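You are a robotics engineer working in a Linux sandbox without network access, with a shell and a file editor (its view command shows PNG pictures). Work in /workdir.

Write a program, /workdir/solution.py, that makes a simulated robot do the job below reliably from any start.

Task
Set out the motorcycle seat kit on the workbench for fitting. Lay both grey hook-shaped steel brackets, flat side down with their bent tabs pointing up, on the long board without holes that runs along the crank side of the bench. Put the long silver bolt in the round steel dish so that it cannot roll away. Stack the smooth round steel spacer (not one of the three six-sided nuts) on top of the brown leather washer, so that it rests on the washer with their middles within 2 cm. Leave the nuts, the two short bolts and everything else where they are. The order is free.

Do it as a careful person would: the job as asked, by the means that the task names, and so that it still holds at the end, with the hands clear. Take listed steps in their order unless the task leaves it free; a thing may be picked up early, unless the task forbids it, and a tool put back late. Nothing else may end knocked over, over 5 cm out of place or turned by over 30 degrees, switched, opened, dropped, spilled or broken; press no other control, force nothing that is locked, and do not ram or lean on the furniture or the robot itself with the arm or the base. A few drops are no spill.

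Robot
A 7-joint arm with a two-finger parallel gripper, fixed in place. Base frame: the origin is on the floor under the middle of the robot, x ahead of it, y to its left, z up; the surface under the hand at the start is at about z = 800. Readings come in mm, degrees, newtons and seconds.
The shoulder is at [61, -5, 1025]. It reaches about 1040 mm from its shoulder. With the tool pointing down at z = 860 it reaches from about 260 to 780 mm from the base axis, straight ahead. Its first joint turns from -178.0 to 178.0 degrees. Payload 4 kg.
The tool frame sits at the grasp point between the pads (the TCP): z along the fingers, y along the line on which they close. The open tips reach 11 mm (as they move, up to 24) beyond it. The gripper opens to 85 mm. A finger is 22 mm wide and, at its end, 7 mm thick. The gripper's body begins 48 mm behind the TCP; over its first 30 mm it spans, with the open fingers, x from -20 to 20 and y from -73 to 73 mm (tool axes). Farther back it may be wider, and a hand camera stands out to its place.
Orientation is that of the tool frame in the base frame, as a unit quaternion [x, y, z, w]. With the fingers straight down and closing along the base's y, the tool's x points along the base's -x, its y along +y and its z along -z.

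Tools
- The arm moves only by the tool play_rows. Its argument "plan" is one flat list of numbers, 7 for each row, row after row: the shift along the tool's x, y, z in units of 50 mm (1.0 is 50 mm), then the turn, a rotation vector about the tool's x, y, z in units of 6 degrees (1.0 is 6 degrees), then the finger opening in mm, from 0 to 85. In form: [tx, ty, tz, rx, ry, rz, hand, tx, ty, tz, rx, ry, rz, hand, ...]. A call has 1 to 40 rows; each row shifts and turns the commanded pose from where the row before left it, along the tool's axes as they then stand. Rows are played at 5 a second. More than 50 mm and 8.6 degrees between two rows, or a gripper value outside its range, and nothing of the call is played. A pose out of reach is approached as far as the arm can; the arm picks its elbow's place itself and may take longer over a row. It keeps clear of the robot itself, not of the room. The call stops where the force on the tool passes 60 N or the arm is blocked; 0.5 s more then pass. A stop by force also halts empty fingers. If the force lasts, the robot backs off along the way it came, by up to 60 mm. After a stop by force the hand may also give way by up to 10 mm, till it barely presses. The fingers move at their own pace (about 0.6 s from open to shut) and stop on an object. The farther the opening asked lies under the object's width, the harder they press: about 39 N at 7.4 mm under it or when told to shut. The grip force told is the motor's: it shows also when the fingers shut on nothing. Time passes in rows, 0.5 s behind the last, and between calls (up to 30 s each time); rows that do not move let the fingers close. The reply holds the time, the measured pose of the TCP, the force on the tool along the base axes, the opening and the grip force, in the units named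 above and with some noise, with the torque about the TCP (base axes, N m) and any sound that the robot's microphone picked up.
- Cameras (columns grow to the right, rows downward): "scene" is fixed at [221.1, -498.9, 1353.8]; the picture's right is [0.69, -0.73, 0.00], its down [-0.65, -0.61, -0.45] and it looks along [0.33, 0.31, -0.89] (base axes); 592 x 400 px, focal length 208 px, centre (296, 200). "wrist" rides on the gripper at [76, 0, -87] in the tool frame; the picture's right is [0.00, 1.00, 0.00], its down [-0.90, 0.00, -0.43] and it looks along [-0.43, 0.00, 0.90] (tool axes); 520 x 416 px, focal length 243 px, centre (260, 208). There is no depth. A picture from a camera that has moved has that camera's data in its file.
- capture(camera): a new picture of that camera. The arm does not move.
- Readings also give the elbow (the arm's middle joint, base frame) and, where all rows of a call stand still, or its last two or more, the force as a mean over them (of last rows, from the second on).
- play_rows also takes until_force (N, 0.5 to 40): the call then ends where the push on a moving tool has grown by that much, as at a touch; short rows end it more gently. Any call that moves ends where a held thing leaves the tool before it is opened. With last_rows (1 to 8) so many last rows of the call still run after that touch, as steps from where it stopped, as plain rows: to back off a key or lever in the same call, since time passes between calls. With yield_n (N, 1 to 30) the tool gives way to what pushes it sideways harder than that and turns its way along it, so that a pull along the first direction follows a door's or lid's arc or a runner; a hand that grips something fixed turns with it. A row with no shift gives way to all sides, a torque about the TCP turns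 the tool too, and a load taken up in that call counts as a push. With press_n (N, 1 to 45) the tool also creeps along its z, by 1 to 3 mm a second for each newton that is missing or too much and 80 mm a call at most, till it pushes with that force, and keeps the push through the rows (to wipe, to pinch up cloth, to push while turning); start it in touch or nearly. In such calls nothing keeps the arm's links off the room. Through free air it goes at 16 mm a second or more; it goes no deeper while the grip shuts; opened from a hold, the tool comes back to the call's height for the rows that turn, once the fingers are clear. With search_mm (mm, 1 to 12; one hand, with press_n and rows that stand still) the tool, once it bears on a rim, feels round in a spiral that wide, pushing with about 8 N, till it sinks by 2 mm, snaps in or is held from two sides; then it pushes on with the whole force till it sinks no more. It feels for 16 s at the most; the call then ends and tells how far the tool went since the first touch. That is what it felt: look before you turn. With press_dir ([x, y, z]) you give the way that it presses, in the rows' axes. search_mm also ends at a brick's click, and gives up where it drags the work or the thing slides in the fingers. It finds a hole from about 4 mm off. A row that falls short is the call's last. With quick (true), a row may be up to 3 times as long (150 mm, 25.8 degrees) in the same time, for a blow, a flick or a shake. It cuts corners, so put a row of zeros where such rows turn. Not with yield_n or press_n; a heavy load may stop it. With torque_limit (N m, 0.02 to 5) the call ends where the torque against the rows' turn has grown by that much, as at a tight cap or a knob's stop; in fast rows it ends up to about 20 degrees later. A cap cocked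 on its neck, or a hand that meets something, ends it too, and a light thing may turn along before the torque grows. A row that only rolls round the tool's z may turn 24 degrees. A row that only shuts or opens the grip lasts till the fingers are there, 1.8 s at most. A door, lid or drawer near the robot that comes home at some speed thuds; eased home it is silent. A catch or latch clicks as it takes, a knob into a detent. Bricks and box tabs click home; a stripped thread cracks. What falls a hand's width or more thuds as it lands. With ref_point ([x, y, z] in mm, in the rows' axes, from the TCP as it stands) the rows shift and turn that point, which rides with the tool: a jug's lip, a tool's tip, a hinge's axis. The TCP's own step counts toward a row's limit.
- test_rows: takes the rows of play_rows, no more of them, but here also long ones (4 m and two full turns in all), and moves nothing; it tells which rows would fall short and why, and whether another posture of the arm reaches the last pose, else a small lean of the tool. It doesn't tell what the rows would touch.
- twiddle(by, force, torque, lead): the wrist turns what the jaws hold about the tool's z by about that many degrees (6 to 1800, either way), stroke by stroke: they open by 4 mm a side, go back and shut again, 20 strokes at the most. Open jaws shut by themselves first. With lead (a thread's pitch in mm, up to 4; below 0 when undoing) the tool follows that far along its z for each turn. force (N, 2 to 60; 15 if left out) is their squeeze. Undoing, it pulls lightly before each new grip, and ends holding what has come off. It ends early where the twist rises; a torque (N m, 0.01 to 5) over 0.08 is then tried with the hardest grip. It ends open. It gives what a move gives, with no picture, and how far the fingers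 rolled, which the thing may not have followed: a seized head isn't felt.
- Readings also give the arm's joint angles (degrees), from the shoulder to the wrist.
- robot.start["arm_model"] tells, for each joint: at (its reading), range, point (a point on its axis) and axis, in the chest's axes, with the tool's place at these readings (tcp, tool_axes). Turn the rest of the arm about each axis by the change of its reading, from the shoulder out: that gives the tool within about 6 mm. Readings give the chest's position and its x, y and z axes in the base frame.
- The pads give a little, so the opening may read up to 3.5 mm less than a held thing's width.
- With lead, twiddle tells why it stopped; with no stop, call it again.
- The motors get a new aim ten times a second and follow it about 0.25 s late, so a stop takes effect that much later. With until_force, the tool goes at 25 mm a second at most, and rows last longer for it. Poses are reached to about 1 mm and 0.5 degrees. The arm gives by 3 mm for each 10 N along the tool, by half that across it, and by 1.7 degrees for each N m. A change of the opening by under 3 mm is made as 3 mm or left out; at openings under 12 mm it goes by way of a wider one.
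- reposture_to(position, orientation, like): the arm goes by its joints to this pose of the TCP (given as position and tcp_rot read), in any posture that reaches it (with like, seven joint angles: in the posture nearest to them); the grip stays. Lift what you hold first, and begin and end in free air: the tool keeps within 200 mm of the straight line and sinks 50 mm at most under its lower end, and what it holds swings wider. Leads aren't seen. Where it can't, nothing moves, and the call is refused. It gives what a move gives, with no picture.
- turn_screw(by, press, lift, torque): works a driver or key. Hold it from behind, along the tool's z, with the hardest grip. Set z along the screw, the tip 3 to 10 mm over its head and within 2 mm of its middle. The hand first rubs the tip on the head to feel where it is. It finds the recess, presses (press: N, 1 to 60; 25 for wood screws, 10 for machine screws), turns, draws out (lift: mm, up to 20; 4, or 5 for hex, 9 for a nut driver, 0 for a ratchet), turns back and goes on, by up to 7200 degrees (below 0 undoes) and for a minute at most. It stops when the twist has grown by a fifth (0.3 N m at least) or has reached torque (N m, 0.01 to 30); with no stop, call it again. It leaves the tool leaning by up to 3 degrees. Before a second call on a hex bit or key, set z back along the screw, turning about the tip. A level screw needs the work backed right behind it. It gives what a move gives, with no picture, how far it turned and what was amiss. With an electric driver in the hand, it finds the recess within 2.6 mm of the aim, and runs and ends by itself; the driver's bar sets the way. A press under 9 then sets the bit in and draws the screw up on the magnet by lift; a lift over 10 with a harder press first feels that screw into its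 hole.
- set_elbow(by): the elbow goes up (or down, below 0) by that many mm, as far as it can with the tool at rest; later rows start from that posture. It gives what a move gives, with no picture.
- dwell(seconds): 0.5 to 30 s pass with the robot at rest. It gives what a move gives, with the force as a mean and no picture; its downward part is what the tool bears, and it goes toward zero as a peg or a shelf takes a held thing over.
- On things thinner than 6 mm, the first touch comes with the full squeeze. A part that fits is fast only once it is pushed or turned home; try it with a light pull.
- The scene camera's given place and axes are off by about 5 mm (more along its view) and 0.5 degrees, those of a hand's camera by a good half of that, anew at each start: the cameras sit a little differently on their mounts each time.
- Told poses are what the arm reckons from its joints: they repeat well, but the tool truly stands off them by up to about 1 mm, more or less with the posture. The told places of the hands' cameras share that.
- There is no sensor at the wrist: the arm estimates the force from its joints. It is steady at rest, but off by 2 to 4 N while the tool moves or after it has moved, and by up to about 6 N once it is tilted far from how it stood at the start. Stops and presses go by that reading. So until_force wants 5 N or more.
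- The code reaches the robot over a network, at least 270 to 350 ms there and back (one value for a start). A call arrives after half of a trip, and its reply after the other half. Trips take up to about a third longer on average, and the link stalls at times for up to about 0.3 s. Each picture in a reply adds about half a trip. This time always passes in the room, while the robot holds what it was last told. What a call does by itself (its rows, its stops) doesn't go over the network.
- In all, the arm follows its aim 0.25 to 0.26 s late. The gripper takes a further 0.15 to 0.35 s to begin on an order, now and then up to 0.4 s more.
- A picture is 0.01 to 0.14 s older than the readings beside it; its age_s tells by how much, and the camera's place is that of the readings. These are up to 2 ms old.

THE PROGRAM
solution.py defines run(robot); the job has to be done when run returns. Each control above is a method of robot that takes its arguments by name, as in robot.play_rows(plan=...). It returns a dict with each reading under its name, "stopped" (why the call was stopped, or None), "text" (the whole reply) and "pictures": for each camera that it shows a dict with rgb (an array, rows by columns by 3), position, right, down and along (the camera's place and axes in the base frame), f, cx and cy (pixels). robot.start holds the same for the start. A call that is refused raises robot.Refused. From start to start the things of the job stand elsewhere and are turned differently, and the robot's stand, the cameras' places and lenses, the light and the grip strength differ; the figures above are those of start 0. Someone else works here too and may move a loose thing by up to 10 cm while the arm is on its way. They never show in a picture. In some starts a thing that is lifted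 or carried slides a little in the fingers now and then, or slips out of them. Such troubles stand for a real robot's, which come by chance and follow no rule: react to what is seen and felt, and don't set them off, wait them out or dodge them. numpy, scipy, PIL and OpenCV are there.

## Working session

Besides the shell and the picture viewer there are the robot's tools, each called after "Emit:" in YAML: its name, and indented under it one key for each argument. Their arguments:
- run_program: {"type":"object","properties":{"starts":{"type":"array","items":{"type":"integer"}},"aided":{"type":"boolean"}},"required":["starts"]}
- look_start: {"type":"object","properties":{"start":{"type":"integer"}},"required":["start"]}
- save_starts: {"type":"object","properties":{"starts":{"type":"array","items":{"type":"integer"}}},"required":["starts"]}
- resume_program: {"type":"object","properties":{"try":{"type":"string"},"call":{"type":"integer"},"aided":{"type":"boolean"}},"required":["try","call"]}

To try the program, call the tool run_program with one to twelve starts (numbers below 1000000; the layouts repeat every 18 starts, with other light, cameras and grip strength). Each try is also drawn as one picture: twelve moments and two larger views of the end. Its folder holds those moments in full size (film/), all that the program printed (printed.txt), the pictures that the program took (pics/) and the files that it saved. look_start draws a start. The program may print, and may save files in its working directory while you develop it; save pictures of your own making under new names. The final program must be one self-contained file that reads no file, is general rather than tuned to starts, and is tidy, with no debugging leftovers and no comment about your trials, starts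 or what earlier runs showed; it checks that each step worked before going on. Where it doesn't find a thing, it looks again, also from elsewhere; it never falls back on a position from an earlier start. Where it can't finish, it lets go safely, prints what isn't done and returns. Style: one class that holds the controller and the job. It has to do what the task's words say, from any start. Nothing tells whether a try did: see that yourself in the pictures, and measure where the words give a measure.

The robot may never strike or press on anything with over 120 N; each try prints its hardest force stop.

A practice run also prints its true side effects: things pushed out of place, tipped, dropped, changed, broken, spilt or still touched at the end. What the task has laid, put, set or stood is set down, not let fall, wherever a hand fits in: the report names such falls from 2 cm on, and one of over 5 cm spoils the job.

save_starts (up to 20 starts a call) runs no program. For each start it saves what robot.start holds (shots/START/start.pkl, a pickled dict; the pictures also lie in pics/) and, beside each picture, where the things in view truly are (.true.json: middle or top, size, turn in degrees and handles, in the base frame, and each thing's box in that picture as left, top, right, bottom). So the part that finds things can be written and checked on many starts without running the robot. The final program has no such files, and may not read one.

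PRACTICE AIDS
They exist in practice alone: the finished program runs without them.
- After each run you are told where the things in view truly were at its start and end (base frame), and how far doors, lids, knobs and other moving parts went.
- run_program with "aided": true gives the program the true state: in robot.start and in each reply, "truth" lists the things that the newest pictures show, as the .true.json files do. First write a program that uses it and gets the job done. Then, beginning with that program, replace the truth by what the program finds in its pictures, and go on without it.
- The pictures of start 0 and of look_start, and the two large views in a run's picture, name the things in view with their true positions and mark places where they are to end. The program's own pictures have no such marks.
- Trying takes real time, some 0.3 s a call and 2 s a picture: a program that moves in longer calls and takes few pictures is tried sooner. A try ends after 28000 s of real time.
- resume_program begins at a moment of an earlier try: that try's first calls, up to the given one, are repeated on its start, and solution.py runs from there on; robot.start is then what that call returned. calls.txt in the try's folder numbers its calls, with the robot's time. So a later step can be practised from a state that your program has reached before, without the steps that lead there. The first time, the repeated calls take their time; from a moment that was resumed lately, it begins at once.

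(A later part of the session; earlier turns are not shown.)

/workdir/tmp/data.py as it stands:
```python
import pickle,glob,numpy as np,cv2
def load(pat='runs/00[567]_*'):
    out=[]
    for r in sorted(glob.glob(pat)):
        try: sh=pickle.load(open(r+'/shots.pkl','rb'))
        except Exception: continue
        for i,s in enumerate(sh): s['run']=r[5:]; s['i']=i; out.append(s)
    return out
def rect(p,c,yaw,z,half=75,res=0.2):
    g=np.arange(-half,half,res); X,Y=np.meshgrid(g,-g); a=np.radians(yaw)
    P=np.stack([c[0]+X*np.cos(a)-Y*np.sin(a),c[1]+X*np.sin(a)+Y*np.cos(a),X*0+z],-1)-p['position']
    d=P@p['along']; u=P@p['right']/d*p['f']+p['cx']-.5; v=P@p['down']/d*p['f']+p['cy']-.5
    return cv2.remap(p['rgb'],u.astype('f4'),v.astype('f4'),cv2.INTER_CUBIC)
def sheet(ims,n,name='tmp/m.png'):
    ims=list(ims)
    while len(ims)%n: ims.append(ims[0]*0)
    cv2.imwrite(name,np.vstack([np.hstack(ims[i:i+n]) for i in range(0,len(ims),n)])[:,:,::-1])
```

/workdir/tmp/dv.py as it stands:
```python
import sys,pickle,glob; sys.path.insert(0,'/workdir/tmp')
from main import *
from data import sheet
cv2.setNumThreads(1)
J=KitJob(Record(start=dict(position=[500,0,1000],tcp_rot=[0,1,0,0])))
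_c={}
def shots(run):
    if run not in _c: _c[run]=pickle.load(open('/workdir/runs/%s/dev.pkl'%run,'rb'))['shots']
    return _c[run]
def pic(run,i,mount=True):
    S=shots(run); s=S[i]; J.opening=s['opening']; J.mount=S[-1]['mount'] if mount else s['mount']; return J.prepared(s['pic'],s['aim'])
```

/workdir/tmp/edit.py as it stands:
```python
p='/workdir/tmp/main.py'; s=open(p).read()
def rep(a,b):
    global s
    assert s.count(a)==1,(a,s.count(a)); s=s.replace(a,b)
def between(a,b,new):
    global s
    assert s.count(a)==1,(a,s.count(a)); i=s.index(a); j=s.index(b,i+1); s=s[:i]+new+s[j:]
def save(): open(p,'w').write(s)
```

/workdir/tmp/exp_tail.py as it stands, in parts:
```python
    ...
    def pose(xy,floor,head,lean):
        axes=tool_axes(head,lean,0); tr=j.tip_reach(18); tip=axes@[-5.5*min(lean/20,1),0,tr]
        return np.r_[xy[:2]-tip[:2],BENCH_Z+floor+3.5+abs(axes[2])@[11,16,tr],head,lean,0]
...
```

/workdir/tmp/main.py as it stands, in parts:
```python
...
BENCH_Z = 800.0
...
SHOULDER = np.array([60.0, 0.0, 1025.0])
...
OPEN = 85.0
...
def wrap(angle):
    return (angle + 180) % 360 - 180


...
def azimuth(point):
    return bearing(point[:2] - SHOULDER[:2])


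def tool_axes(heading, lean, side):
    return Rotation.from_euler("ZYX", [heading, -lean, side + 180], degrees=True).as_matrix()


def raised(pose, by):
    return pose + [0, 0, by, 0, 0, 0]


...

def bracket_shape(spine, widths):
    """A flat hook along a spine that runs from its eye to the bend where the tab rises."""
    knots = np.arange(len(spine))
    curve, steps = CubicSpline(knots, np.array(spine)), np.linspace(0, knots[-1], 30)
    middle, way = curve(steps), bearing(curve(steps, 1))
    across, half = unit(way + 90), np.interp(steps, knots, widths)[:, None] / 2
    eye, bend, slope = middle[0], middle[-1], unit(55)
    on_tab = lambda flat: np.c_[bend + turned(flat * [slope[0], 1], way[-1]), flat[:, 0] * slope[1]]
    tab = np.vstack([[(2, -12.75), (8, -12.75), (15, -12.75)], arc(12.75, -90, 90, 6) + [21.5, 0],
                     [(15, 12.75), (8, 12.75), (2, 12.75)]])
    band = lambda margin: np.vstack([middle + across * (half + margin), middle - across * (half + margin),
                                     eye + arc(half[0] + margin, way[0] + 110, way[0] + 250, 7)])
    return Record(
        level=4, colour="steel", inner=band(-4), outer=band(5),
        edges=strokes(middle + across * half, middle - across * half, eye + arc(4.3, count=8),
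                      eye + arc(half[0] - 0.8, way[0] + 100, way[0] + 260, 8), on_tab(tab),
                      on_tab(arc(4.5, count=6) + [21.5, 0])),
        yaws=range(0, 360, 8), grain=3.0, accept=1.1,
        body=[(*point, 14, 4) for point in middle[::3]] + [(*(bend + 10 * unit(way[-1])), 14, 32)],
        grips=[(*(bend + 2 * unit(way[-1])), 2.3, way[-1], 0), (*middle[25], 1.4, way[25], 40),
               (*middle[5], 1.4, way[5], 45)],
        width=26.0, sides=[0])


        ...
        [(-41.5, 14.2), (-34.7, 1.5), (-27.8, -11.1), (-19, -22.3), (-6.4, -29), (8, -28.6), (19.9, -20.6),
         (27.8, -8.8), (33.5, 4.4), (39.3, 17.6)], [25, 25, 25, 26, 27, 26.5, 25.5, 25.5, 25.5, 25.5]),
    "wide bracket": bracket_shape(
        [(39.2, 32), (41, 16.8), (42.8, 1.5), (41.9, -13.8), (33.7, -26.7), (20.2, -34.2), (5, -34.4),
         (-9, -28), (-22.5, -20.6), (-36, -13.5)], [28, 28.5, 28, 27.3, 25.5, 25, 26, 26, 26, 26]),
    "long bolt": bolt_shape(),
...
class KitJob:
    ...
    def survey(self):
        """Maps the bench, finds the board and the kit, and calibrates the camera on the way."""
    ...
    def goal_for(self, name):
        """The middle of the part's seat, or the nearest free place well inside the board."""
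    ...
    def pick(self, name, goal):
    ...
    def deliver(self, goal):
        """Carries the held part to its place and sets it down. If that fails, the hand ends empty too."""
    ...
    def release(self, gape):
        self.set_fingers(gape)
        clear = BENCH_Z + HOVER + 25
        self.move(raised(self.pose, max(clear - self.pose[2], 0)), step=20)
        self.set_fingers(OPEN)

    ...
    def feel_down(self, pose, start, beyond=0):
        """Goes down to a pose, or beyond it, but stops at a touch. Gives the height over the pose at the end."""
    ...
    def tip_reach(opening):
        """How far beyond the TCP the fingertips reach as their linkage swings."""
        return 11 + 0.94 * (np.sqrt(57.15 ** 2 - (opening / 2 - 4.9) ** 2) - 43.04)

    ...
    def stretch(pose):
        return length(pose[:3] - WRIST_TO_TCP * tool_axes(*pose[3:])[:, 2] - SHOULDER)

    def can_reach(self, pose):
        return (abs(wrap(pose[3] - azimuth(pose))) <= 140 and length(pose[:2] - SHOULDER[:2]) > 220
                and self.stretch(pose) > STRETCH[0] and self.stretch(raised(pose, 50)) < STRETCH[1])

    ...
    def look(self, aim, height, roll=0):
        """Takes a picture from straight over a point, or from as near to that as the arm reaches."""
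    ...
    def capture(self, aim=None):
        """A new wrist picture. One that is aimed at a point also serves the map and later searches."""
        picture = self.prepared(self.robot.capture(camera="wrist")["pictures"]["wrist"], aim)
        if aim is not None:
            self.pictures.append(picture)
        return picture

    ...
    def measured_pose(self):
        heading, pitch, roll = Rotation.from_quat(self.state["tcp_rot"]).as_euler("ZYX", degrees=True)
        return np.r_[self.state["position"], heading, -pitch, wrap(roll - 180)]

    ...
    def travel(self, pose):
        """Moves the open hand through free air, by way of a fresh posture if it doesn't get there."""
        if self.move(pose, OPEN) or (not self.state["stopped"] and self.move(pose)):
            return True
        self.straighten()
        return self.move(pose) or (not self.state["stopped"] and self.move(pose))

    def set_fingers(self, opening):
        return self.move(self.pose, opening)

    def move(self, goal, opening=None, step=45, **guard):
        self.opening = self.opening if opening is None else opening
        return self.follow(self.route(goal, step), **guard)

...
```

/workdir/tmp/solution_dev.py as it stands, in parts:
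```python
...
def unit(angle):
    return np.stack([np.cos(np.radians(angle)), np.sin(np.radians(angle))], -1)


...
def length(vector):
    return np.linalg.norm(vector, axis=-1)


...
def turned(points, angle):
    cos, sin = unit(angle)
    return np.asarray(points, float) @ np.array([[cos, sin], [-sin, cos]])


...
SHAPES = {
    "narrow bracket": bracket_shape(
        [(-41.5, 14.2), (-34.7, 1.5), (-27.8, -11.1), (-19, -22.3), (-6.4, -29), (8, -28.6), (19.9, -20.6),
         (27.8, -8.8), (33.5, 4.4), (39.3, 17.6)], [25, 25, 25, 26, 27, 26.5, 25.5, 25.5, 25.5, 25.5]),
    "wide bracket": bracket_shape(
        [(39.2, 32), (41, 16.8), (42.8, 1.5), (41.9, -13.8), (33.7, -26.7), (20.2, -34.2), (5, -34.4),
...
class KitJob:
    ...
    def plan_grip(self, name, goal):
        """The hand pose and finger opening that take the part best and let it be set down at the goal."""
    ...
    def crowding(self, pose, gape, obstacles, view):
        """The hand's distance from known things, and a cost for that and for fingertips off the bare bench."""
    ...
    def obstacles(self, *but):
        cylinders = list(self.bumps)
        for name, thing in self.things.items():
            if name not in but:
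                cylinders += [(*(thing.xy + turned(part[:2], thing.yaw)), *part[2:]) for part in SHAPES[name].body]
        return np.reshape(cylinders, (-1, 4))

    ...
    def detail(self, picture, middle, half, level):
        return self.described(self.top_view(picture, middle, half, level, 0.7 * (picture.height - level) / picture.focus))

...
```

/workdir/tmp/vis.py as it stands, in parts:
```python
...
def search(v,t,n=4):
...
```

```bash
cd /workdir; cp tmp/solution_dev.py solution.py; cat > tmp/g1.py <<'E'
import dv,re; from dv import *
TN={'narrow bracket':'left seat bracket','wide bracket':'right seat bracket','long bolt':'long bolt','dish':'steel parts dish','washer':'leather washer','spacer':'steel spacer'}
for run in sys.argv[1:]:
    L=open('/workdir/runs/%s/log.txt'%run).read(); J.things={}; J.bumps=[]; S=shots(run); last=0
    for l in L.split('> set_out')[0].split('\n'):
        m=re.search(r'= pic(\d+)',l)
        if m: last=int(m[1])
        m=re.search(r'< locate (.*) = True <\[([-\d.]+), ([-\d.]+)\] y([-\d]+)',l)
        if m:
            xy=np.array([float(m[2]),float(m[3])]); i=min((i for i in range(last+1) if S[i]['pic']['position'][2]<1060),key=lambda i:length(S[i]['aim']-xy))
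            J.things[m[1]]=Record(xy=xy,yaw=float(m[4]),picture=pic(run,i))
    out=[]
    for name in('narrow bracket','wide bracket'):
        goal=np.array([float(x) for x in re.search(r'goal_for %s = \[([-\d.]+), ([-\d.]+)'%name,L).groups()]); sh=SHAPES[name]; G=sh.grips; th=J.things[name]
        grip,gape=J.plan_grip(name,goal); k=np.argmin([length(th.xy+turned(g[:2],th.yaw)-grip[:2]) for g in G])
        cl,cr=J.crowding(grip,gape,J.obstacles(name),J.detail(th.picture,th.xy,100,5)); t='%s: site %d lean %d gape %d clear %.0f crowd %.0f'%(name[:4],k,grip[4],gape,cl,cr)
        if k and '-v' in os.environ.get('V',''):
            sh.grips=G[:1]; grip,gape=J.plan_grip(name,goal); sh.grips=G
            if grip is not None: t+=' (tab: lean %d gape %d clear %.0f crowd %.0f)'%(grip[4],gape,*J.crowding(grip,gape,J.obstacles(name),J.detail(th.picture,th.xy,100,5)))
        out.append(t); J.things[name]=Record(xy=goal,yaw=0)
    print(run,*out,sep=' | '); dv._c.clear()
E
sed -i '1s/import dv,re/import dv,re,os/' tmp/g1.py; V=-v python3 tmp/g1.py $(ls runs | grep -E "^01[67]_")
```

```text
016_start36 | narr: site 0 lean 0 gape 41 clear 5 crowd 10 | wide: site 0 lean 0 gape 41 clear 62 crowd 0
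016_start37 | narr: site 0 lean 15 gape 41 clear 5 crowd 18 | wide: site 0 lean 0 gape 41 clear 7 crowd 11
016_start40 | narr: site 0 lean 0 gape 41 clear 4 crowd 32 | wide: site 0 lean 0 gape 41 clear 61 crowd 1
016_start41 | narr: site 1 lean 5 gape 41 clear 20 crowd 11 (tab: lean 45 gape 41 clear 6 crowd 13) | wide: site 0 lean 0 gape 41 clear 63 crowd 0
016_start45 | narr: site 0 lean 0 gape 41 clear 3 crowd 33 | wide: site 0 lean 0 gape 41 clear 46 crowd 0
016_start46 | narr: site 0 lean 0 gape 41 clear 3 crowd 30 | wide: site 0 lean 0 gape 41 clear 57 crowd 1
017_start48 | narr: site 0 lean 0 gape 41 clear 5 crowd 28 | wide: site 0 lean 0 gape 41 clear 38 crowd 3
017_start49 | narr: site 0 lean 0 gape 41 clear 4 crowd 27 | wide: site 0 lean 0 gape 41 clear 36 crowd 0
017_start50 | narr: site 0 lean 0 gape 41 clear 5 crowd 28 | wide: site 0 lean 0 gape 41 clear 38 crowd 4
017_start51 | narr: site 0 lean 0 gape 41 clear 5 crowd 26 | wide: site 0 lean 0 gape 41 clear 56 crowd 0
017_start52 | narr: site 0 lean 0 gape 41 clear 7 crowd 1 | wide: site 0 lean 0 gape 41 clear 54 crowd 1
017_start53 | narr: site 0 lean 0 gape 41 clear 5 crowd 12 | wide: site 0 lean 0 gape 41 clear 14 crowd 0
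017_start54 | narr: site 0 lean 0 gape 41 clear 6 crowd 5 | wide: site 0 lean 0 gape 41 clear 64 crowd 0
017_start55 | narr: site 1 lean 5 gape 41 clear 21 crowd 2 (tab: lean 45 gape 41 clear 6 crowd 4) | wide: site 0 lean 0 gape 41 clear 7 crowd 0
017_start56 | narr: site 0 lean 10 gape 35 clear 5 crowd 21 | wide: site 0 lean 0 gape 41 clear 60 crowd 1
017_start57 | narr: site 0 lean 0 gape 41 clear 6 crowd 6 | wide: site 0 lean 0 gape 41 clear 52 crowd 0
017_start58 | narr: site 0 lean 0 gape 41 clear 4 crowd 18 | wide: site 0 lean 0 gape 41 clear 61 crowd 0
017_start59 | narr: site 0 lean 10 gape 41 clear 3 crowd 34 | wide: site 0 lean 0 gape 41 clear 63 crowd 0
```

```bash
cd /workdir/tmp; cat > e20.py <<'E'
from edit import *
between('''        grips=[(*(bend + 2 * unit(way[-1]))''','''        width=26.0''','''        grips=[(*(bend + (2 - back) * unit(way[-1])), 2.3, way[-1], 3 * back) for back in (0, 3, 6)]
        + [(*middle[step], 0.7, way[step], 150) for step in (5, 25)],
''')
save()
E
python3 e20.py; cd ..; python3 tmp/g1.py $(ls runs | grep -E "^01[67]_") | cut -c1-75
```

```text
016_start36 | narr: site 0 lean 0 gape 41 clear 5 crowd 10 | wide: site 0 l
016_start37 | narr: site 2 lean 15 gape 41 clear 7 crowd 6 | wide: site 0 l
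016_start40 | narr: site 2 lean 0 gape 41 clear 7 crowd 7 | wide: site 0 le
016_start41 | narr: site 2 lean 5 gape 41 clear 7 crowd 12 | wide: site 0 l
016_start45 | narr: site 2 lean 0 gape 41 clear 7 crowd 9 | wide: site 0 le
016_start46 | narr: site 2 lean 0 gape 41 clear 7 crowd 4 | wide: site 0 le
017_start48 | narr: site 1 lean 0 gape 41 clear 6 crowd 17 | wide: site 0 l
017_start49 | narr: site 2 lean 0 gape 41 clear 7 crowd 2 | wide: site 0 le
017_start50 | narr: site 1 lean 0 gape 41 clear 7 crowd 16 | wide: site 0 l
017_start51 | narr: site 1 lean 0 gape 41 clear 6 crowd 15 | wide: site 0 l
017_start52 | narr: site 0 lean 0 gape 41 clear 7 crowd 1 | wide: site 0 le
017_start53 | narr: site 1 lean 0 gape 41 clear 7 crowd 0 | wide: site 0 le
017_start54 | narr: site 0 lean 0 gape 41 clear 6 crowd 5 | wide: site 0 le
017_start55 | narr: site 2 lean 10 gape 41 clear 6 crowd 3 | wide: site 0 l
017_start56 | narr: site 1 lean 10 gape 41 clear 5 crowd 15 | wide: site 0 
017_start57 | narr: site 0 lean 0 gape 41 clear 6 crowd 6 | wide: site 0 le
017_start58 | narr: site 1 lean 5 gape 41 clear 6 crowd 1 | wide: site 0 le
017_start59 | narr: site 2 lean 5 gape 41 clear 8 crowd 1 | wide: site 0 le
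```

```bash
cd /workdir; cat > tmp/mv.py <<'E'
import dv,re,os; from dv import *
for run in sys.argv[1:]:
    S=shots(run); L=open('/workdir/runs/%s/log.txt'%run).read().split('\n'); last={}; out=[]
    ctx={}; cur=''
    for l in L:
        if l.startswith('> '): cur=l[2:].rsplit(' t=')[0]
        for m in re.findall(r'pic(\d+)',l): ctx.setdefault(int(m),cur)
    for i,s in enumerate(S):
        for t in s['seen']:
            n=t['name']
            if n not in('long bolt','leather washer','steel spacer','steel parts dish','left seat bracket','right seat bracket'): continue
            c=np.array(t['centre'])
            if n in last and 2.5<length(c[:2]-last[n][1][:2])<105 and abs(c[2]-last[n][1][2])<2.5: out.append('%s %.0fmm pics %d-%d (%s..%s)'%(n,length(c[:2]-last[n][1][:2]),last[n][0],i,ctx.get(last[n][0]),ctx.get(i)))
            last[n]=(i,c)
    print(run,*out,sep='\n   ') if out else 0; dv._c.clear()
E
python3 tmp/mv.py $(ls runs | grep -E "^01[567]_")
```

```text
015_start41
   left seat bracket 22mm pics 50-51 (set_out narrow bracket..set_out narrow bracket)
   right seat bracket 92mm pics 54-55 (set_out wide bracket..set_out wide bracket)
   leather washer 23mm pics 113-114 (set_out spacer..set_out spacer)
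015_start46
   right seat bracket 64mm pics 70-71 (set_out long bolt..set_out long bolt)
016_start40
   leather washer 3mm pics 31-32 (set_out spacer..set_out spacer)
016_start41
   left seat bracket 10mm pics 32-33 (set_out narrow bracket..set_out narrow bracket)
   long bolt 21mm pics 38-39 (set_out long bolt..set_out long bolt)
016_start45
   steel parts dish 92mm pics 10-11 (locate washer..locate spacer)
017_start49
   long bolt 6mm pics 13-14 (set_out narrow bracket..set_out narrow bracket)
017_start51
   long bolt 26mm pics 13-14 (set_out narrow bracket..set_out narrow bracket)
017_start52
   left seat bracket 4mm pics 15-16 (set_out narrow bracket..set_out narrow bracket)
017_start55
   left seat bracket 50mm pics 12-13 (set_out narrow bracket..set_out narrow bracket)
017_start56
   leather washer 4mm pics 20-21 (set_out spacer..set_out spacer)
017_start57
   long bolt 6mm pics 14-15 (set_out narrow bracket..set_out narrow bracket)
017_start58
   long bolt 25mm pics 19-20 (set_out narrow bracket..set_out narrow bracket)
017_start59
   left seat bracket 42mm pics 12-13 (set_out narrow bracket..set_out narrow bracket)
```

```bash
cd /workdir; cat > tmp/tail2.py <<'E'


# ---- DEV TAIL ----
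def run(robot):
    j=KitJob(robot); j.survey(); f=j.follow; P=[]
    def tr(tag):
        c=robot.capture(camera='wrist'); T={t['name']:t for t in c.get('truth') or []}; P.append(c['pictures']['wrist']['rgb'])
        print(tag,np.round(j.pose).tolist(),'w%.1f'%j.state['width'],*[(k[:4],T[k]['centre'],T[k]['yaw'],T[k]['foot_top_z']) for k in('long bolt','left seat bracket') if k in T])
    def follow(path,**g):
        r=f(path,**g)
        if j.pose[2]<870 and len(P)<5: tr(len(P))
        return r
    j.follow=follow
    name='narrow bracket'; goal=j.goal_for(name)
    if j.pick(name,goal): j.deliver(goal)
    j.follow=f; j.look(j.things['long bolt'].xy,200); tr('end')
    import pickle; pickle.dump(P,open('p.pkl','wb'))
E
cat tmp/main.py tmp/tail2.py > solution.py
```

```text
(no output)
```

Emit:
run_program:
  starts: [49,51,55,58]
  aided: true

```text
start 49: the program ran to its end; ended at 126 s after 49 calls; force stops 0; side effects: none; picture: runs/019_start49/film.png
truly, at the start (base frame, mm): right seat bracket middle [733.0, -131.0, 816.0], turned -74.0 degrees; bench front strip top [310.0, 346.0, 800.0], turned -90.0 degrees; left seat bracket middle [681.0, 87.0, 816.0], turned -90.0 degrees; long bolt middle [734.0, 86.0, 806.0], turned 12.0 degrees; steel parts dish middle [890.0, -150.0, 821.0], turned -90.0 degrees; steel spacer middle [832.0, -44.0, 805.0], turned 112.0 degrees; leather washer middle [844.0, 46.0, 803.0], turned -66.0 degrees; right vice crank middle [253.0, -232.0, 739.0], turned to 0.0 degrees (shut -144.0, open 4680.0); vice jaw middle [576.0, 83.0, 789.0], slid to 0.0 (shut -2.0, open 65.0)
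truly, at the end (base frame, mm): right seat bracket middle [733.0, -131.0, 816.0], turned -74.0 degrees; bench front strip top [310.0, 346.0, 800.0], turned -90.0 degrees; left seat bracket middle [340.0, 71.0, 816.0], turned -52.0 degrees; long bolt middle [734.0, 87.0, 806.0], turned 12.0 degrees; steel parts dish middle [890.0, -150.0, 821.0], turned -90.0 degrees; steel spacer middle [832.0, -44.0, 805.0], turned 112.0 degrees; leather washer middle [844.0, 46.0, 803.0], turned -66.0 degrees; vice jaw middle [576.0, 83.0, 789.0], slid to 0.0 (shut -2.0, open 65.0); zip bag middle [786.0, 88.0, 800.0], its own corners [[650.0, 144.0, 801.0], [674.0, -7.0, 801.0], [918.0, 31.0, 801.0], [895.0, 182.0, 801.0]], 100% lying open; lock nut middle [789.0, 88.0, 805.0], turned -70.0 degrees; lock nut middle [788.0, 108.0, 805.0], turned -52.0 degrees; lock nut middle [785.0, 132.0, 805.0], turned -82.0 degrees; short bolt middle [822.0, 121.0, 806.0], turned -59.0 degrees; short bolt middle [819.0, 141.0, 806.0], turned -60.0 degrees; bench dog middle [1011.0, -1.0, 796.0], turned -89.0 degrees; bench dog middle [1009.0, 177.0, 796.0], turned -92.0 degrees
truly, parts that move: right vice crank turns from -144 (shut) to 4680 (open) degrees: 0 at the start, 0 to 0 on the way, 0 at the end; vice jaw slides from -2 (shut) to 65 (open) mm: 0 at the start, 0 to 0 on the way, 0 at the end; left vice crank turns from -144 (shut) to 4680 (open) degrees: 0 at the start, 0 to 0 on the way, 0 at the end
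0 [697.0, 50.0, 826.0, 333.0, 0.0, 0.0] w40.8 ('long', [734.0, 86.0, 806.0], 12.0, [798.0, 813.0]) ('left', [681.0, 87.0, 816.0], -90.0, [800.0, 832.0])
1 [697.0, 50.0, 826.0, -27.0, 0.0, 0.0] w25.6 ('long', [734.0, 87.0, 806.0], 12.0, [798.0, 813.0]) ('left', [683.0, 88.0, 816.0], -93.0, [800.0, 832.0])
2 [697.0, 50.0, 866.0, -27.0, 0.0, 0.0] w25.6 ('long', [734.0, 87.0, 806.0], 12.0, [798.0, 813.0]) ('left', [683.0, 87.0, 856.0], -93.0, [840.0, 872.0])
3 [375.0, 51.0, 852.0, 14.0, 0.0, 0.0] w25.6 ('long', [734.0, 87.0, 806.0], 12.0, [798.0, 813.0]) ('left', [340.0, 71.0, 844.0], -52.0, [827.0, 860.0])
4 [375.0, 51.0, 846.0, 14.0, 0.0, 0.0] w25.6 ('long', [734.0, 87.0, 806.0], 12.0, [798.0, 813.0]) ('left', [340.0, 71.0, 837.0], -52.0, [821.0, 853.0])
end [668.0, 80.0, 901.0, 7.0, 10.0, 0.0] w85.2 ('long', [734.0, 87.0, 806.0], 12.0, [798.0, 813.0]) ('left', [340.0, 71.0, 816.0], -52.0, [800.0, 832.0])

start 51: the program ran to its end; ended at 122 s after 47 calls; force stops 0; side effects: none; picture: runs/019_start51/film.png
truly, at the start (base frame, mm): right seat bracket middle [440.0, -319.0, 816.0], turned -180.0 degrees; bench front strip top [846.0, 90.0, 800.0], turned -180.0 degrees; left seat bracket middle [587.0, -281.0, 816.0], turned 180.0 degrees; long bolt middle [587.0, -334.0, 806.0], turned -78.0 degrees; steel parts dish middle [369.0, -484.0, 821.0], turned 13.0 degrees; steel spacer middle [327.0, -355.0, 805.0], turned -54.0 degrees; leather washer middle [617.0, -468.0, 803.0], turned 178.0 degrees; bench dog middle [288.0, -609.0, 796.0], turned -177.0 degrees
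truly, at the end (base frame, mm): right seat bracket middle [440.0, -319.0, 816.0], turned -180.0 degrees; bench front strip top [846.0, 90.0, 800.0], turned -180.0 degrees; left seat bracket middle [593.0, 61.0, 816.0], turned -62.0 degrees; long bolt middle [587.0, -334.0, 806.0], turned -78.0 degrees; steel parts dish middle [369.0, -484.0, 821.0], turned 13.0 degrees; leather washer middle [617.0, -468.0, 803.0], turned 177.0 degrees; lock nut middle [588.0, -389.0, 805.0], turned -160.0 degrees; zip bag middle [588.0, -386.0, 800.0], its own corners [[644.0, -250.0, 801.0], [493.0, -274.0, 801.0], [531.0, -518.0, 801.0], [682.0, -495.0, 801.0]], 100% lying open; lock nut middle [608.0, -388.0, 805.0], turned -142.0 degrees; lock nut middle [632.0, -385.0, 805.0], turned -172.0 degrees; vice jaw middle [583.0, -176.0, 789.0], slid to 0.0 (shut -2.0, open 65.0); short bolt middle [621.0, -422.0, 806.0], turned -149.0 degrees; short bolt middle [641.0, -419.0, 806.0], turned -150.0 degrees; bench dog middle [499.0, -611.0, 796.0], turned -179.0 degrees; bench dog middle [677.0, -609.0, 796.0], turned 178.0 degrees; bench dog middle [288.0, -609.0, 796.0], turned -177.0 degrees
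truly, parts that move: vice jaw slides from -2 (shut) to 65 (open) mm: 0 at the start, 0 to 0 on the way, 0 at the end; right vice crank turns from -144 (shut) to 4680 (open) degrees: 0 at the start, 0 to 0 on the way, 0 at the end; left vice crank turns from -144 (shut) to 4680 (open) degrees: 0 at the start, 0 to 0 on the way, 0 at the end
0 [550.0, -299.0, 827.0, 243.0, 5.0, 0.0] w40.9 ('long', [587.0, -334.0, 806.0], -78.0, [798.0, 813.0]) ('left', [587.0, -281.0, 816.0], 180.0, [800.0, 832.0])
1 [550.0, -299.0, 827.0, -117.0, 5.0, 0.0] w25.2 ('long', [587.0, -334.0, 806.0], -78.0, [798.0, 813.0]) ('left', [588.0, -283.0, 817.0], 179.0, [799.0, 836.0])
2 [550.0, -299.0, 869.0, -117.0, 5.0, 0.0] w25.2 ('long', [587.0, -334.0, 806.0], -78.0, [798.0, 813.0]) ('left', [590.0, -285.0, 848.0], 174.0, [818.0, 878.0])
3 [625.0, 37.0, 853.0, 6.0, 5.0, 0.0] w25.2 ('long', [587.0, -334.0, 806.0], -78.0, [798.0, 813.0]) ('left', [592.0, 60.0, 833.0], -63.0, [803.0, 862.0])
4 [625.0, 37.0, 847.0, 6.0, 5.0, 0.0] w25.2 ('long', [587.0, -334.0, 806.0], -78.0, [798.0, 813.0]) ('left', [592.0, 60.0, 826.0], -63.0, [797.0, 856.0])
end [536.0, -301.0, 901.0, -32.0, 10.0, 0.0] w85.3 ('long', [587.0, -334.0, 806.0], -78.0, [798.0, 813.0]) ('left', [593.0, 61.0, 816.0], -62.0, [800.0, 832.0])

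start 55: the program ran to its end; ended at 114 s after 47 calls; force stops 0; side effects: none; picture: runs/019_start55/film.png
truly, at the start (base frame, mm): right seat bracket middle [421.0, -497.0, 816.0], turned 3.0 degrees; bench front strip top [896.0, -60.0, 800.0], turned 180.0 degrees; left seat bracket middle [637.0, -432.0, 816.0], turned 180.0 degrees; long bolt middle [636.0, -484.0, 806.0], turned -78.0 degrees; steel parts dish middle [400.0, -640.0, 821.0], turned 180.0 degrees; steel spacer middle [509.0, -539.0, 805.0], turned 75.0 degrees; leather washer middle [588.0, -541.0, 803.0], turned 143.0 degrees
truly, at the end (base frame, mm): right seat bracket middle [421.0, -497.0, 816.0], turned 3.0 degrees; bench front strip top [896.0, -60.0, 800.0], turned 180.0 degrees; left seat bracket middle [629.0, -89.0, 816.0], turned -76.0 degrees; long bolt middle [636.0, -484.0, 806.0], turned -78.0 degrees; steel parts dish middle [400.0, -640.0, 821.0], turned 180.0 degrees; steel spacer middle [509.0, -539.0, 805.0], turned 75.0 degrees; leather washer middle [588.0, -541.0, 803.0], turned 143.0 degrees; lock nut middle [638.0, -539.0, 805.0], turned -160.0 degrees; zip bag middle [638.0, -537.0, 800.0], its own corners [[694.0, -400.0, 801.0], [543.0, -424.0, 801.0], [581.0, -669.0, 801.0], [732.0, -645.0, 801.0]], 100% lying open; lock nut middle [658.0, -538.0, 805.0], turned -142.0 degrees; lock nut middle [682.0, -535.0, 805.0], turned -172.0 degrees; vice jaw middle [633.0, -326.0, 789.0], slid to 0.0 (shut -2.0, open 65.0); short bolt middle [671.0, -573.0, 806.0], turned -149.0 degrees; short bolt middle [691.0, -569.0, 806.0], turned -150.0 degrees; bench dog middle [549.0, -762.0, 796.0], turned -179.0 degrees
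truly, parts that move: vice jaw slides from -2 (shut) to 65 (open) mm: 0 at the start, 0 to 0 on the way, 0 at the end; right vice crank turns from -144 (shut) to 4680 (open) degrees: 0 at the start, 0 to 0 on the way, 0 at the end; left vice crank turns from -144 (shut) to 4680 (open) degrees: 0 at the start, 0 to 0 on the way, 0 at the end
0 [601.0, -447.0, 828.0, 244.0, 10.0, 0.0] w41.5 ('long', [636.0, -484.0, 806.0], -78.0, [798.0, 813.0]) ('left', [637.0, -432.0, 816.0], 180.0, [800.0, 832.0])
1 [601.0, -447.0, 828.0, -116.0, 10.0, 0.0] w25.2 ('long', [636.0, -484.0, 806.0], -78.0, [798.0, 813.0]) ('left', [637.0, -433.0, 816.0], 177.0, [800.0, 833.0])
2 [601.0, -447.0, 854.0, -116.0, 10.0, 0.0] w25.2 ('long', [636.0, -484.0, 806.0], -78.0, [798.0, 813.0]) ('left', [637.0, -433.0, 842.0], 177.0, [825.0, 858.0])
3 [654.0, -121.0, 854.0, -9.0, 10.0, 0.0] w25.2 ('long', [636.0, -484.0, 806.0], -78.0, [798.0, 813.0]) ('left', [629.0, -89.0, 842.0], -76.0, [826.0, 858.0])
4 [654.0, -121.0, 848.0, -9.0, 10.0, 0.0] w25.2 ('long', [636.0, -484.0, 806.0], -78.0, [798.0, 813.0]) ('left', [630.0, -89.0, 836.0], -76.0, [820.0, 852.0])
end [588.0, -446.0, 901.0, -40.0, 10.0, 0.0] w84.7 ('long', [636.0, -484.0, 806.0], -78.0, [798.0, 813.0]) ('left', [629.0, -89.0, 816.0], -76.0, [800.0, 832.0])

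start 58: the program ran to its end; ended at 155 s after 59 calls; force stops 0; side effects: none; picture: runs/019_start58/film.png
truly, at the start (base frame, mm): right seat bracket middle [705.0, -48.0, 816.0], turned -9.0 degrees; bench front strip top [310.0, 346.0, 800.0], turned -90.0 degrees; left seat bracket middle [681.0, 87.0, 816.0], turned -90.0 degrees; long bolt middle [734.0, 86.0, 806.0], turned 12.0 degrees; steel parts dish middle [877.0, -157.0, 821.0], turned 105.0 degrees; steel spacer middle [711.0, -214.0, 805.0], turned 124.0 degrees; right vice crank middle [253.0, -232.0, 739.0], turned to 0.0 degrees (shut -144.0, open 4680.0)
truly, at the end (base frame, mm): right seat bracket middle [705.0, -48.0, 816.0], turned -9.0 degrees; bench front strip top [310.0, 346.0, 800.0], turned -90.0 degrees; left seat bracket middle [330.0, 78.0, 816.0], turned -50.0 degrees; long bolt middle [734.0, 87.0, 806.0], turned 12.0 degrees; steel parts dish middle [821.0, -169.0, 821.0], turned 105.0 degrees; vice jaw middle [576.0, 83.0, 789.0], slid to 0.0 (shut -2.0, open 65.0); zip bag middle [786.0, 88.0, 800.0], its own corners [[650.0, 144.0, 801.0], [674.0, -7.0, 801.0], [918.0, 31.0, 801.0], [895.0, 182.0, 801.0]], 100% lying open; lock nut middle [789.0, 88.0, 805.0], turned -70.0 degrees; lock nut middle [788.0, 108.0, 805.0], turned -52.0 degrees; lock nut middle [785.0, 132.0, 805.0], turned -82.0 degrees; short bolt middle [822.0, 121.0, 806.0], turned -59.0 degrees; short bolt middle [819.0, 141.0, 806.0], turned -60.0 degrees; bench dog middle [1011.0, -1.0, 796.0], turned -89.0 degrees; bench dog middle [1009.0, 177.0, 796.0], turned -92.0 degrees
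truly, parts that move: right vice crank turns from -144 (shut) to 4680 (open) degrees: 0 at the start, 0 to 0 on the way, 0 at the end; vice jaw slides from -2 (shut) to 65 (open) mm: 0 at the start, 0 to 0 on the way, 0 at the end; left vice crank turns from -144 (shut) to 4680 (open) degrees: 0 at the start, 0 to 0 on the way, 0 at the end
0 [698.0, 51.0, 826.0, 333.0, 0.0, 0.0] w40.9 ('long', [734.0, 86.0, 806.0], 12.0, [798.0, 813.0]) ('left', [681.0, 87.0, 816.0], -90.0, [800.0, 832.0])
1 [698.0, 51.0, 826.0, -27.0, 0.0, 0.0] w25.2 ('long', [734.0, 87.0, 806.0], 12.0, [798.0, 813.0]) ('left', [683.0, 88.0, 816.0], -93.0, [800.0, 832.0])
2 [698.0, 51.0, 868.0, -27.0, 0.0, 0.0] w25.2 ('long', [734.0, 87.0, 806.0], 12.0, [798.0, 813.0]) ('left', [683.0, 88.0, 858.0], -93.0, [842.0, 874.0])
3 [366.0, 63.0, 852.0, 17.0, 0.0, 0.0] w25.2 ('long', [734.0, 87.0, 806.0], 12.0, [798.0, 813.0]) ('left', [329.0, 77.0, 840.0], -49.0, [821.0, 860.0])
4 [366.0, 63.0, 846.0, 17.0, 0.0, 0.0] w25.2 ('long', [734.0, 87.0, 806.0], 12.0, [798.0, 813.0]) ('left', [329.0, 77.0, 834.0], -49.0, [814.0, 853.0])
end [670.0, 77.0, 901.0, 7.0, 10.0, 0.0] w85.1 ('long', [734.0, 87.0, 806.0], 12.0, [798.0, 813.0]) ('left', [330.0, 78.0, 816.0], -50.0, [800.0, 832.0])
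```

```bash
cd /workdir; cat > tmp/tail3.py <<'E'


# ---- DEV TAIL ----
def run(robot):
    j=KitJob(robot); TN={'narrow bracket':'left seat bracket','wide bracket':'right seat bracket'}
    def tr(n):
        for t in robot.capture(camera='wrist').get('truth') or []:
            if t['name']==TN[n]: return t
    rng=np.random.default_rng(int(abs(j.pose[0])))
    j.opening=OPEN; j.move(raised(j.pose,40))
    T={t['name']:t for t in robot.start['truth']}
    for n in TN:
        xy=np.array(T[TN[n]]['centre'][:2]); sh=SHAPES[n]; g0=np.array(sh.grips[0]); way=g0[3]; out=[]
        for fwd,h,lean in [(f,h,l) for f,h in((4,2.3),(0,2.3),(-3,2.3),(-6,2.3),(0,1.3),(-3,1.3)) for l in(0,10)]:
            j.look(xy,190); t=tr(n); xy=np.array(t['centre'][:2]); yaw=t['yaw']
            best=None
            for flip in(0,180):
                axes=tool_axes(yaw+way+flip,lean,0); tip=axes@[-5.5*min(lean/20,1),0,j.tip_reach(26)]; low=abs(axes[2])@[11,20,j.tip_reach(26)]
                pose=np.r_[xy+turned(g0[:2]+fwd*unit(way),yaw)-tip[:2],BENCH_Z+h+low,yaw+way+flip,lean,0]
                if best is None or abs(wrap(pose[3]-azimuth(pose)))<abs(wrap(best[3]-azimuth(best))): best=pose; fl=flip
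            pose=best; j.travel(raised(pose,70)); j.move(raised(pose,30),41); j.move(pose,step=8); j.set_fingers(0); a=tr(n); f=j.state['grip_force']
            if j.state['width']<20: out.append('%d/%.1f/%d MISS'%(fwd,h,lean)); j.release(41); continue
            up=raised(pose,35); j.move(up,step=8); j.move(up+[0,0,0,30,0,0]); j.move(up); b=tr(n)
            out.append('%d/%.1f/%d%s turn%+d droop%d'%(fwd,h,lean,'f' if fl else '',wrap(a['yaw']-yaw),835-b['foot_top_z'][0]))
            j.feel_down(pose,15,beyond=3); j.release(39)
        print(n,'f%.0f'%f,'; '.join(out))
E
cat tmp/main.py tmp/tail3.py > solution.py; grep -c . runs/017_start5[1-8]/calls.txt; tail -8 runs/017_start51/calls.txt;  tail -12 runs/017_start51/log.txt | cut -c1-120; grep -ho "f[0-9]* $" runs/017_start5?/log.txt | head -30 | tr '\n' ' '
```

```text
runs/017_start51/calls.txt:110
runs/017_start52/calls.txt:117
runs/017_start53/calls.txt:102
runs/017_start54/calls.txt:106
runs/017_start55/calls.txt:113
runs/017_start56/calls.txt:102
runs/017_start57/calls.txt:106
runs/017_start58/calls.txt:121
103 234.7 s play_rows
104 235.1 s capture
105 240.1 s play_rows
106 240.5 s capture
107 243.7 s play_rows
108 244.1 s capture
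109 246.3 s play_rows
110 247.4 s play_rows
< is_in_place wide bracket = True 
> is_in_place long bolt t=235
 > locate dish t=235
  . look [370.0, -482.6] 232.0 0 = pic28 
 < locate dish = True <[369.8, -482.9] y1 g1.80 s1.00>
 . shows_bolt_in_dish pic28 [369.8, -482.9] = True 
< is_in_place long bolt = True 
> is_in_place spacer t=240
 . look [617.6, -467.3] 190.0 0 = pic29 
 . spot pic29 washer's rim [617.6, -467.3] 30 = <[617.7, -467.1] y7 g1.24 s1.00> 
 . spot pic29 spacer on washer [617.7, -467.1] 10 = <[619.0, -466.2] y1 g2.17 s1.00> 
< is_in_place spacer = True 
f37  f37  f36  f21  f21  f21  f13  f24  f24  f24  f32  f32  f32  f23  f23  f23  f29  f43  f44  f44  f36  f36  f36  f19  f20  f20  f29  f28  f30  f29  
```

Emit:
resume_program:
  try: "017_start51"
  call: 102
  aided: true

```text
start 51: the program ran to its end; ended at 865 s after 407 calls; force stops 0; side effects: none; picture: runs/020_start51/film.png
truly, at the start (base frame, mm): right seat bracket middle [440.0, -319.0, 816.0], turned -180.0 degrees; bench front strip top [846.0, 90.0, 800.0], turned -180.0 degrees; left seat bracket middle [587.0, -281.0, 816.0], turned 180.0 degrees; long bolt middle [587.0, -334.0, 806.0], turned -78.0 degrees; steel parts dish middle [369.0, -484.0, 821.0], turned 13.0 degrees; steel spacer middle [327.0, -355.0, 805.0], turned -54.0 degrees; leather washer middle [617.0, -468.0, 803.0], turned 178.0 degrees; bench dog middle [288.0, -609.0, 796.0], turned -177.0 degrees
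truly, at the end (base frame, mm): right seat bracket middle [423.0, 87.0, 816.0], turned -113.0 degrees; bench front strip top [846.0, 90.0, 800.0], turned -180.0 degrees; left seat bracket middle [567.0, 18.0, 816.0], turned -109.0 degrees; steel parts dish middle [369.0, -484.0, 821.0], turned 13.0 degrees; right vice crank middle [268.0, 147.0, 739.0], turned to 0.0 degrees (shut -144.0, open 4680.0); vice jaw middle [583.0, -176.0, 789.0], slid to 0.0 (shut -2.0, open 65.0)
truly, parts that move: right vice crank turns from -144 (shut) to 4680 (open) degrees: 0 at the start, 0 to 0 on the way, 0 at the end; vice jaw slides from -2 (shut) to 65 (open) mm: 0 at the start, 0 to 0 on the way, 0 at the end; left vice crank turns from -144 (shut) to 4680 (open) degrees: 0 at the start, 0 to 0 on the way, 0 at the end
narrow bracket f21 4/2.3/0 MISS; 4/2.3/10 turn-4 droop1; 0/2.3/0 turn-4 droop2; 0/2.3/10 turn-4 droop1; -3/2.3/0 turn-4 droop0; -3/2.3/10 turn-5 droop1; -6/2.3/0 turn-2 droop25; -6/2.3/10 turn-4 droop1; 0/1.3/0 turn-4 droop0; 0/1.3/10 turn-4 droop1; -3/1.3/0 turn-3 droop1; -3/1.3/10 turn-4 droop0
wide bracket f20 4/2.3/0 turn+3 droop1; 4/2.3/10 turn+3 droop0; 0/2.3/0 turn+2 droop0; 0/2.3/10 turn+3 droop1; -3/2.3/0 turn+2 droop0; -3/2.3/10 turn+2 droop0; -6/2.3/0 turn+2 droop0; -6/2.3/10 turn+2 droop0; 0/1.3/0 turn+2 droop0; 0/1.3/10 turn+2 droop0; -3/1.3/0 turn+2 droop0; -3/1.3/10 turn+2 droop0
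```

Emit:
resume_program:
  try: "017_start58"
  call: 113
  aided: true

```text
start 58: the program ran to its end; ended at 882 s after 405 calls; force stops 0; side effects: none; picture: runs/021_start58/film.png
truly, at the start (base frame, mm): right seat bracket middle [705.0, -48.0, 816.0], turned -9.0 degrees; bench front strip top [310.0, 346.0, 800.0], turned -90.0 degrees; left seat bracket middle [681.0, 87.0, 816.0], turned -90.0 degrees; long bolt middle [734.0, 86.0, 806.0], turned 12.0 degrees; steel parts dish middle [877.0, -157.0, 821.0], turned 105.0 degrees; steel spacer middle [711.0, -214.0, 805.0], turned 124.0 degrees; right vice crank middle [253.0, -232.0, 739.0], turned to 0.0 degrees (shut -144.0, open 4680.0)
truly, at the end (base frame, mm): right seat bracket middle [277.0, -96.0, 816.0], turned 30.0 degrees; bench front strip top [310.0, 346.0, 800.0], turned -90.0 degrees; left seat bracket middle [355.0, 78.0, 816.0], turned -60.0 degrees; steel parts dish middle [877.0, -157.0, 821.0], turned 105.0 degrees; right vice crank middle [253.0, -232.0, 739.0], turned to 0.0 degrees (shut -144.0, open 4680.0); vice jaw middle [576.0, 83.0, 789.0], slid to 0.0 (shut -2.0, open 65.0)
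truly, parts that move: right vice crank turns from -144 (shut) to 4680 (open) degrees: 0 at the start, 0 to 0 on the way, 0 at the end; vice jaw slides from -2 (shut) to 65 (open) mm: 0 at the start, 0 to 0 on the way, 0 at the end; left vice crank turns from -144 (shut) to 4680 (open) degrees: 0 at the start, 0 to 0 on the way, 0 at the end
narrow bracket f29 4/2.3/0 turn-4 droop1; 4/2.3/10 turn-4 droop1; 0/2.3/0 turn-4 droop0; 0/2.3/10 turn-4 droop2; -3/2.3/0 turn-4 droop35; -3/2.3/10 turn-5 droop1; -6/2.3/0 turn-4 droop35; -6/2.3/10 turn-5 droop0; 0/1.3/0 turn-4 droop1; 0/1.3/10 turn-4 droop0; -3/1.3/0 turn-4 droop0; -3/1.3/10 turn-4 droop0
wide bracket f19 4/2.3/0f turn+3 droop1; 4/2.3/10f turn+2 droop37; 0/2.3/0f turn+2 droop35; 0/2.3/10 MISS; -3/2.3/0f turn+1 droop35; -3/2.3/10 MISS; -6/2.3/0f turn+2 droop0; -6/2.3/10 MISS; 0/1.3/0f turn+2 droop35; 0/1.3/10 MISS; -3/1.3/0f turn+2 droop0; -3/1.3/10 MISS
```

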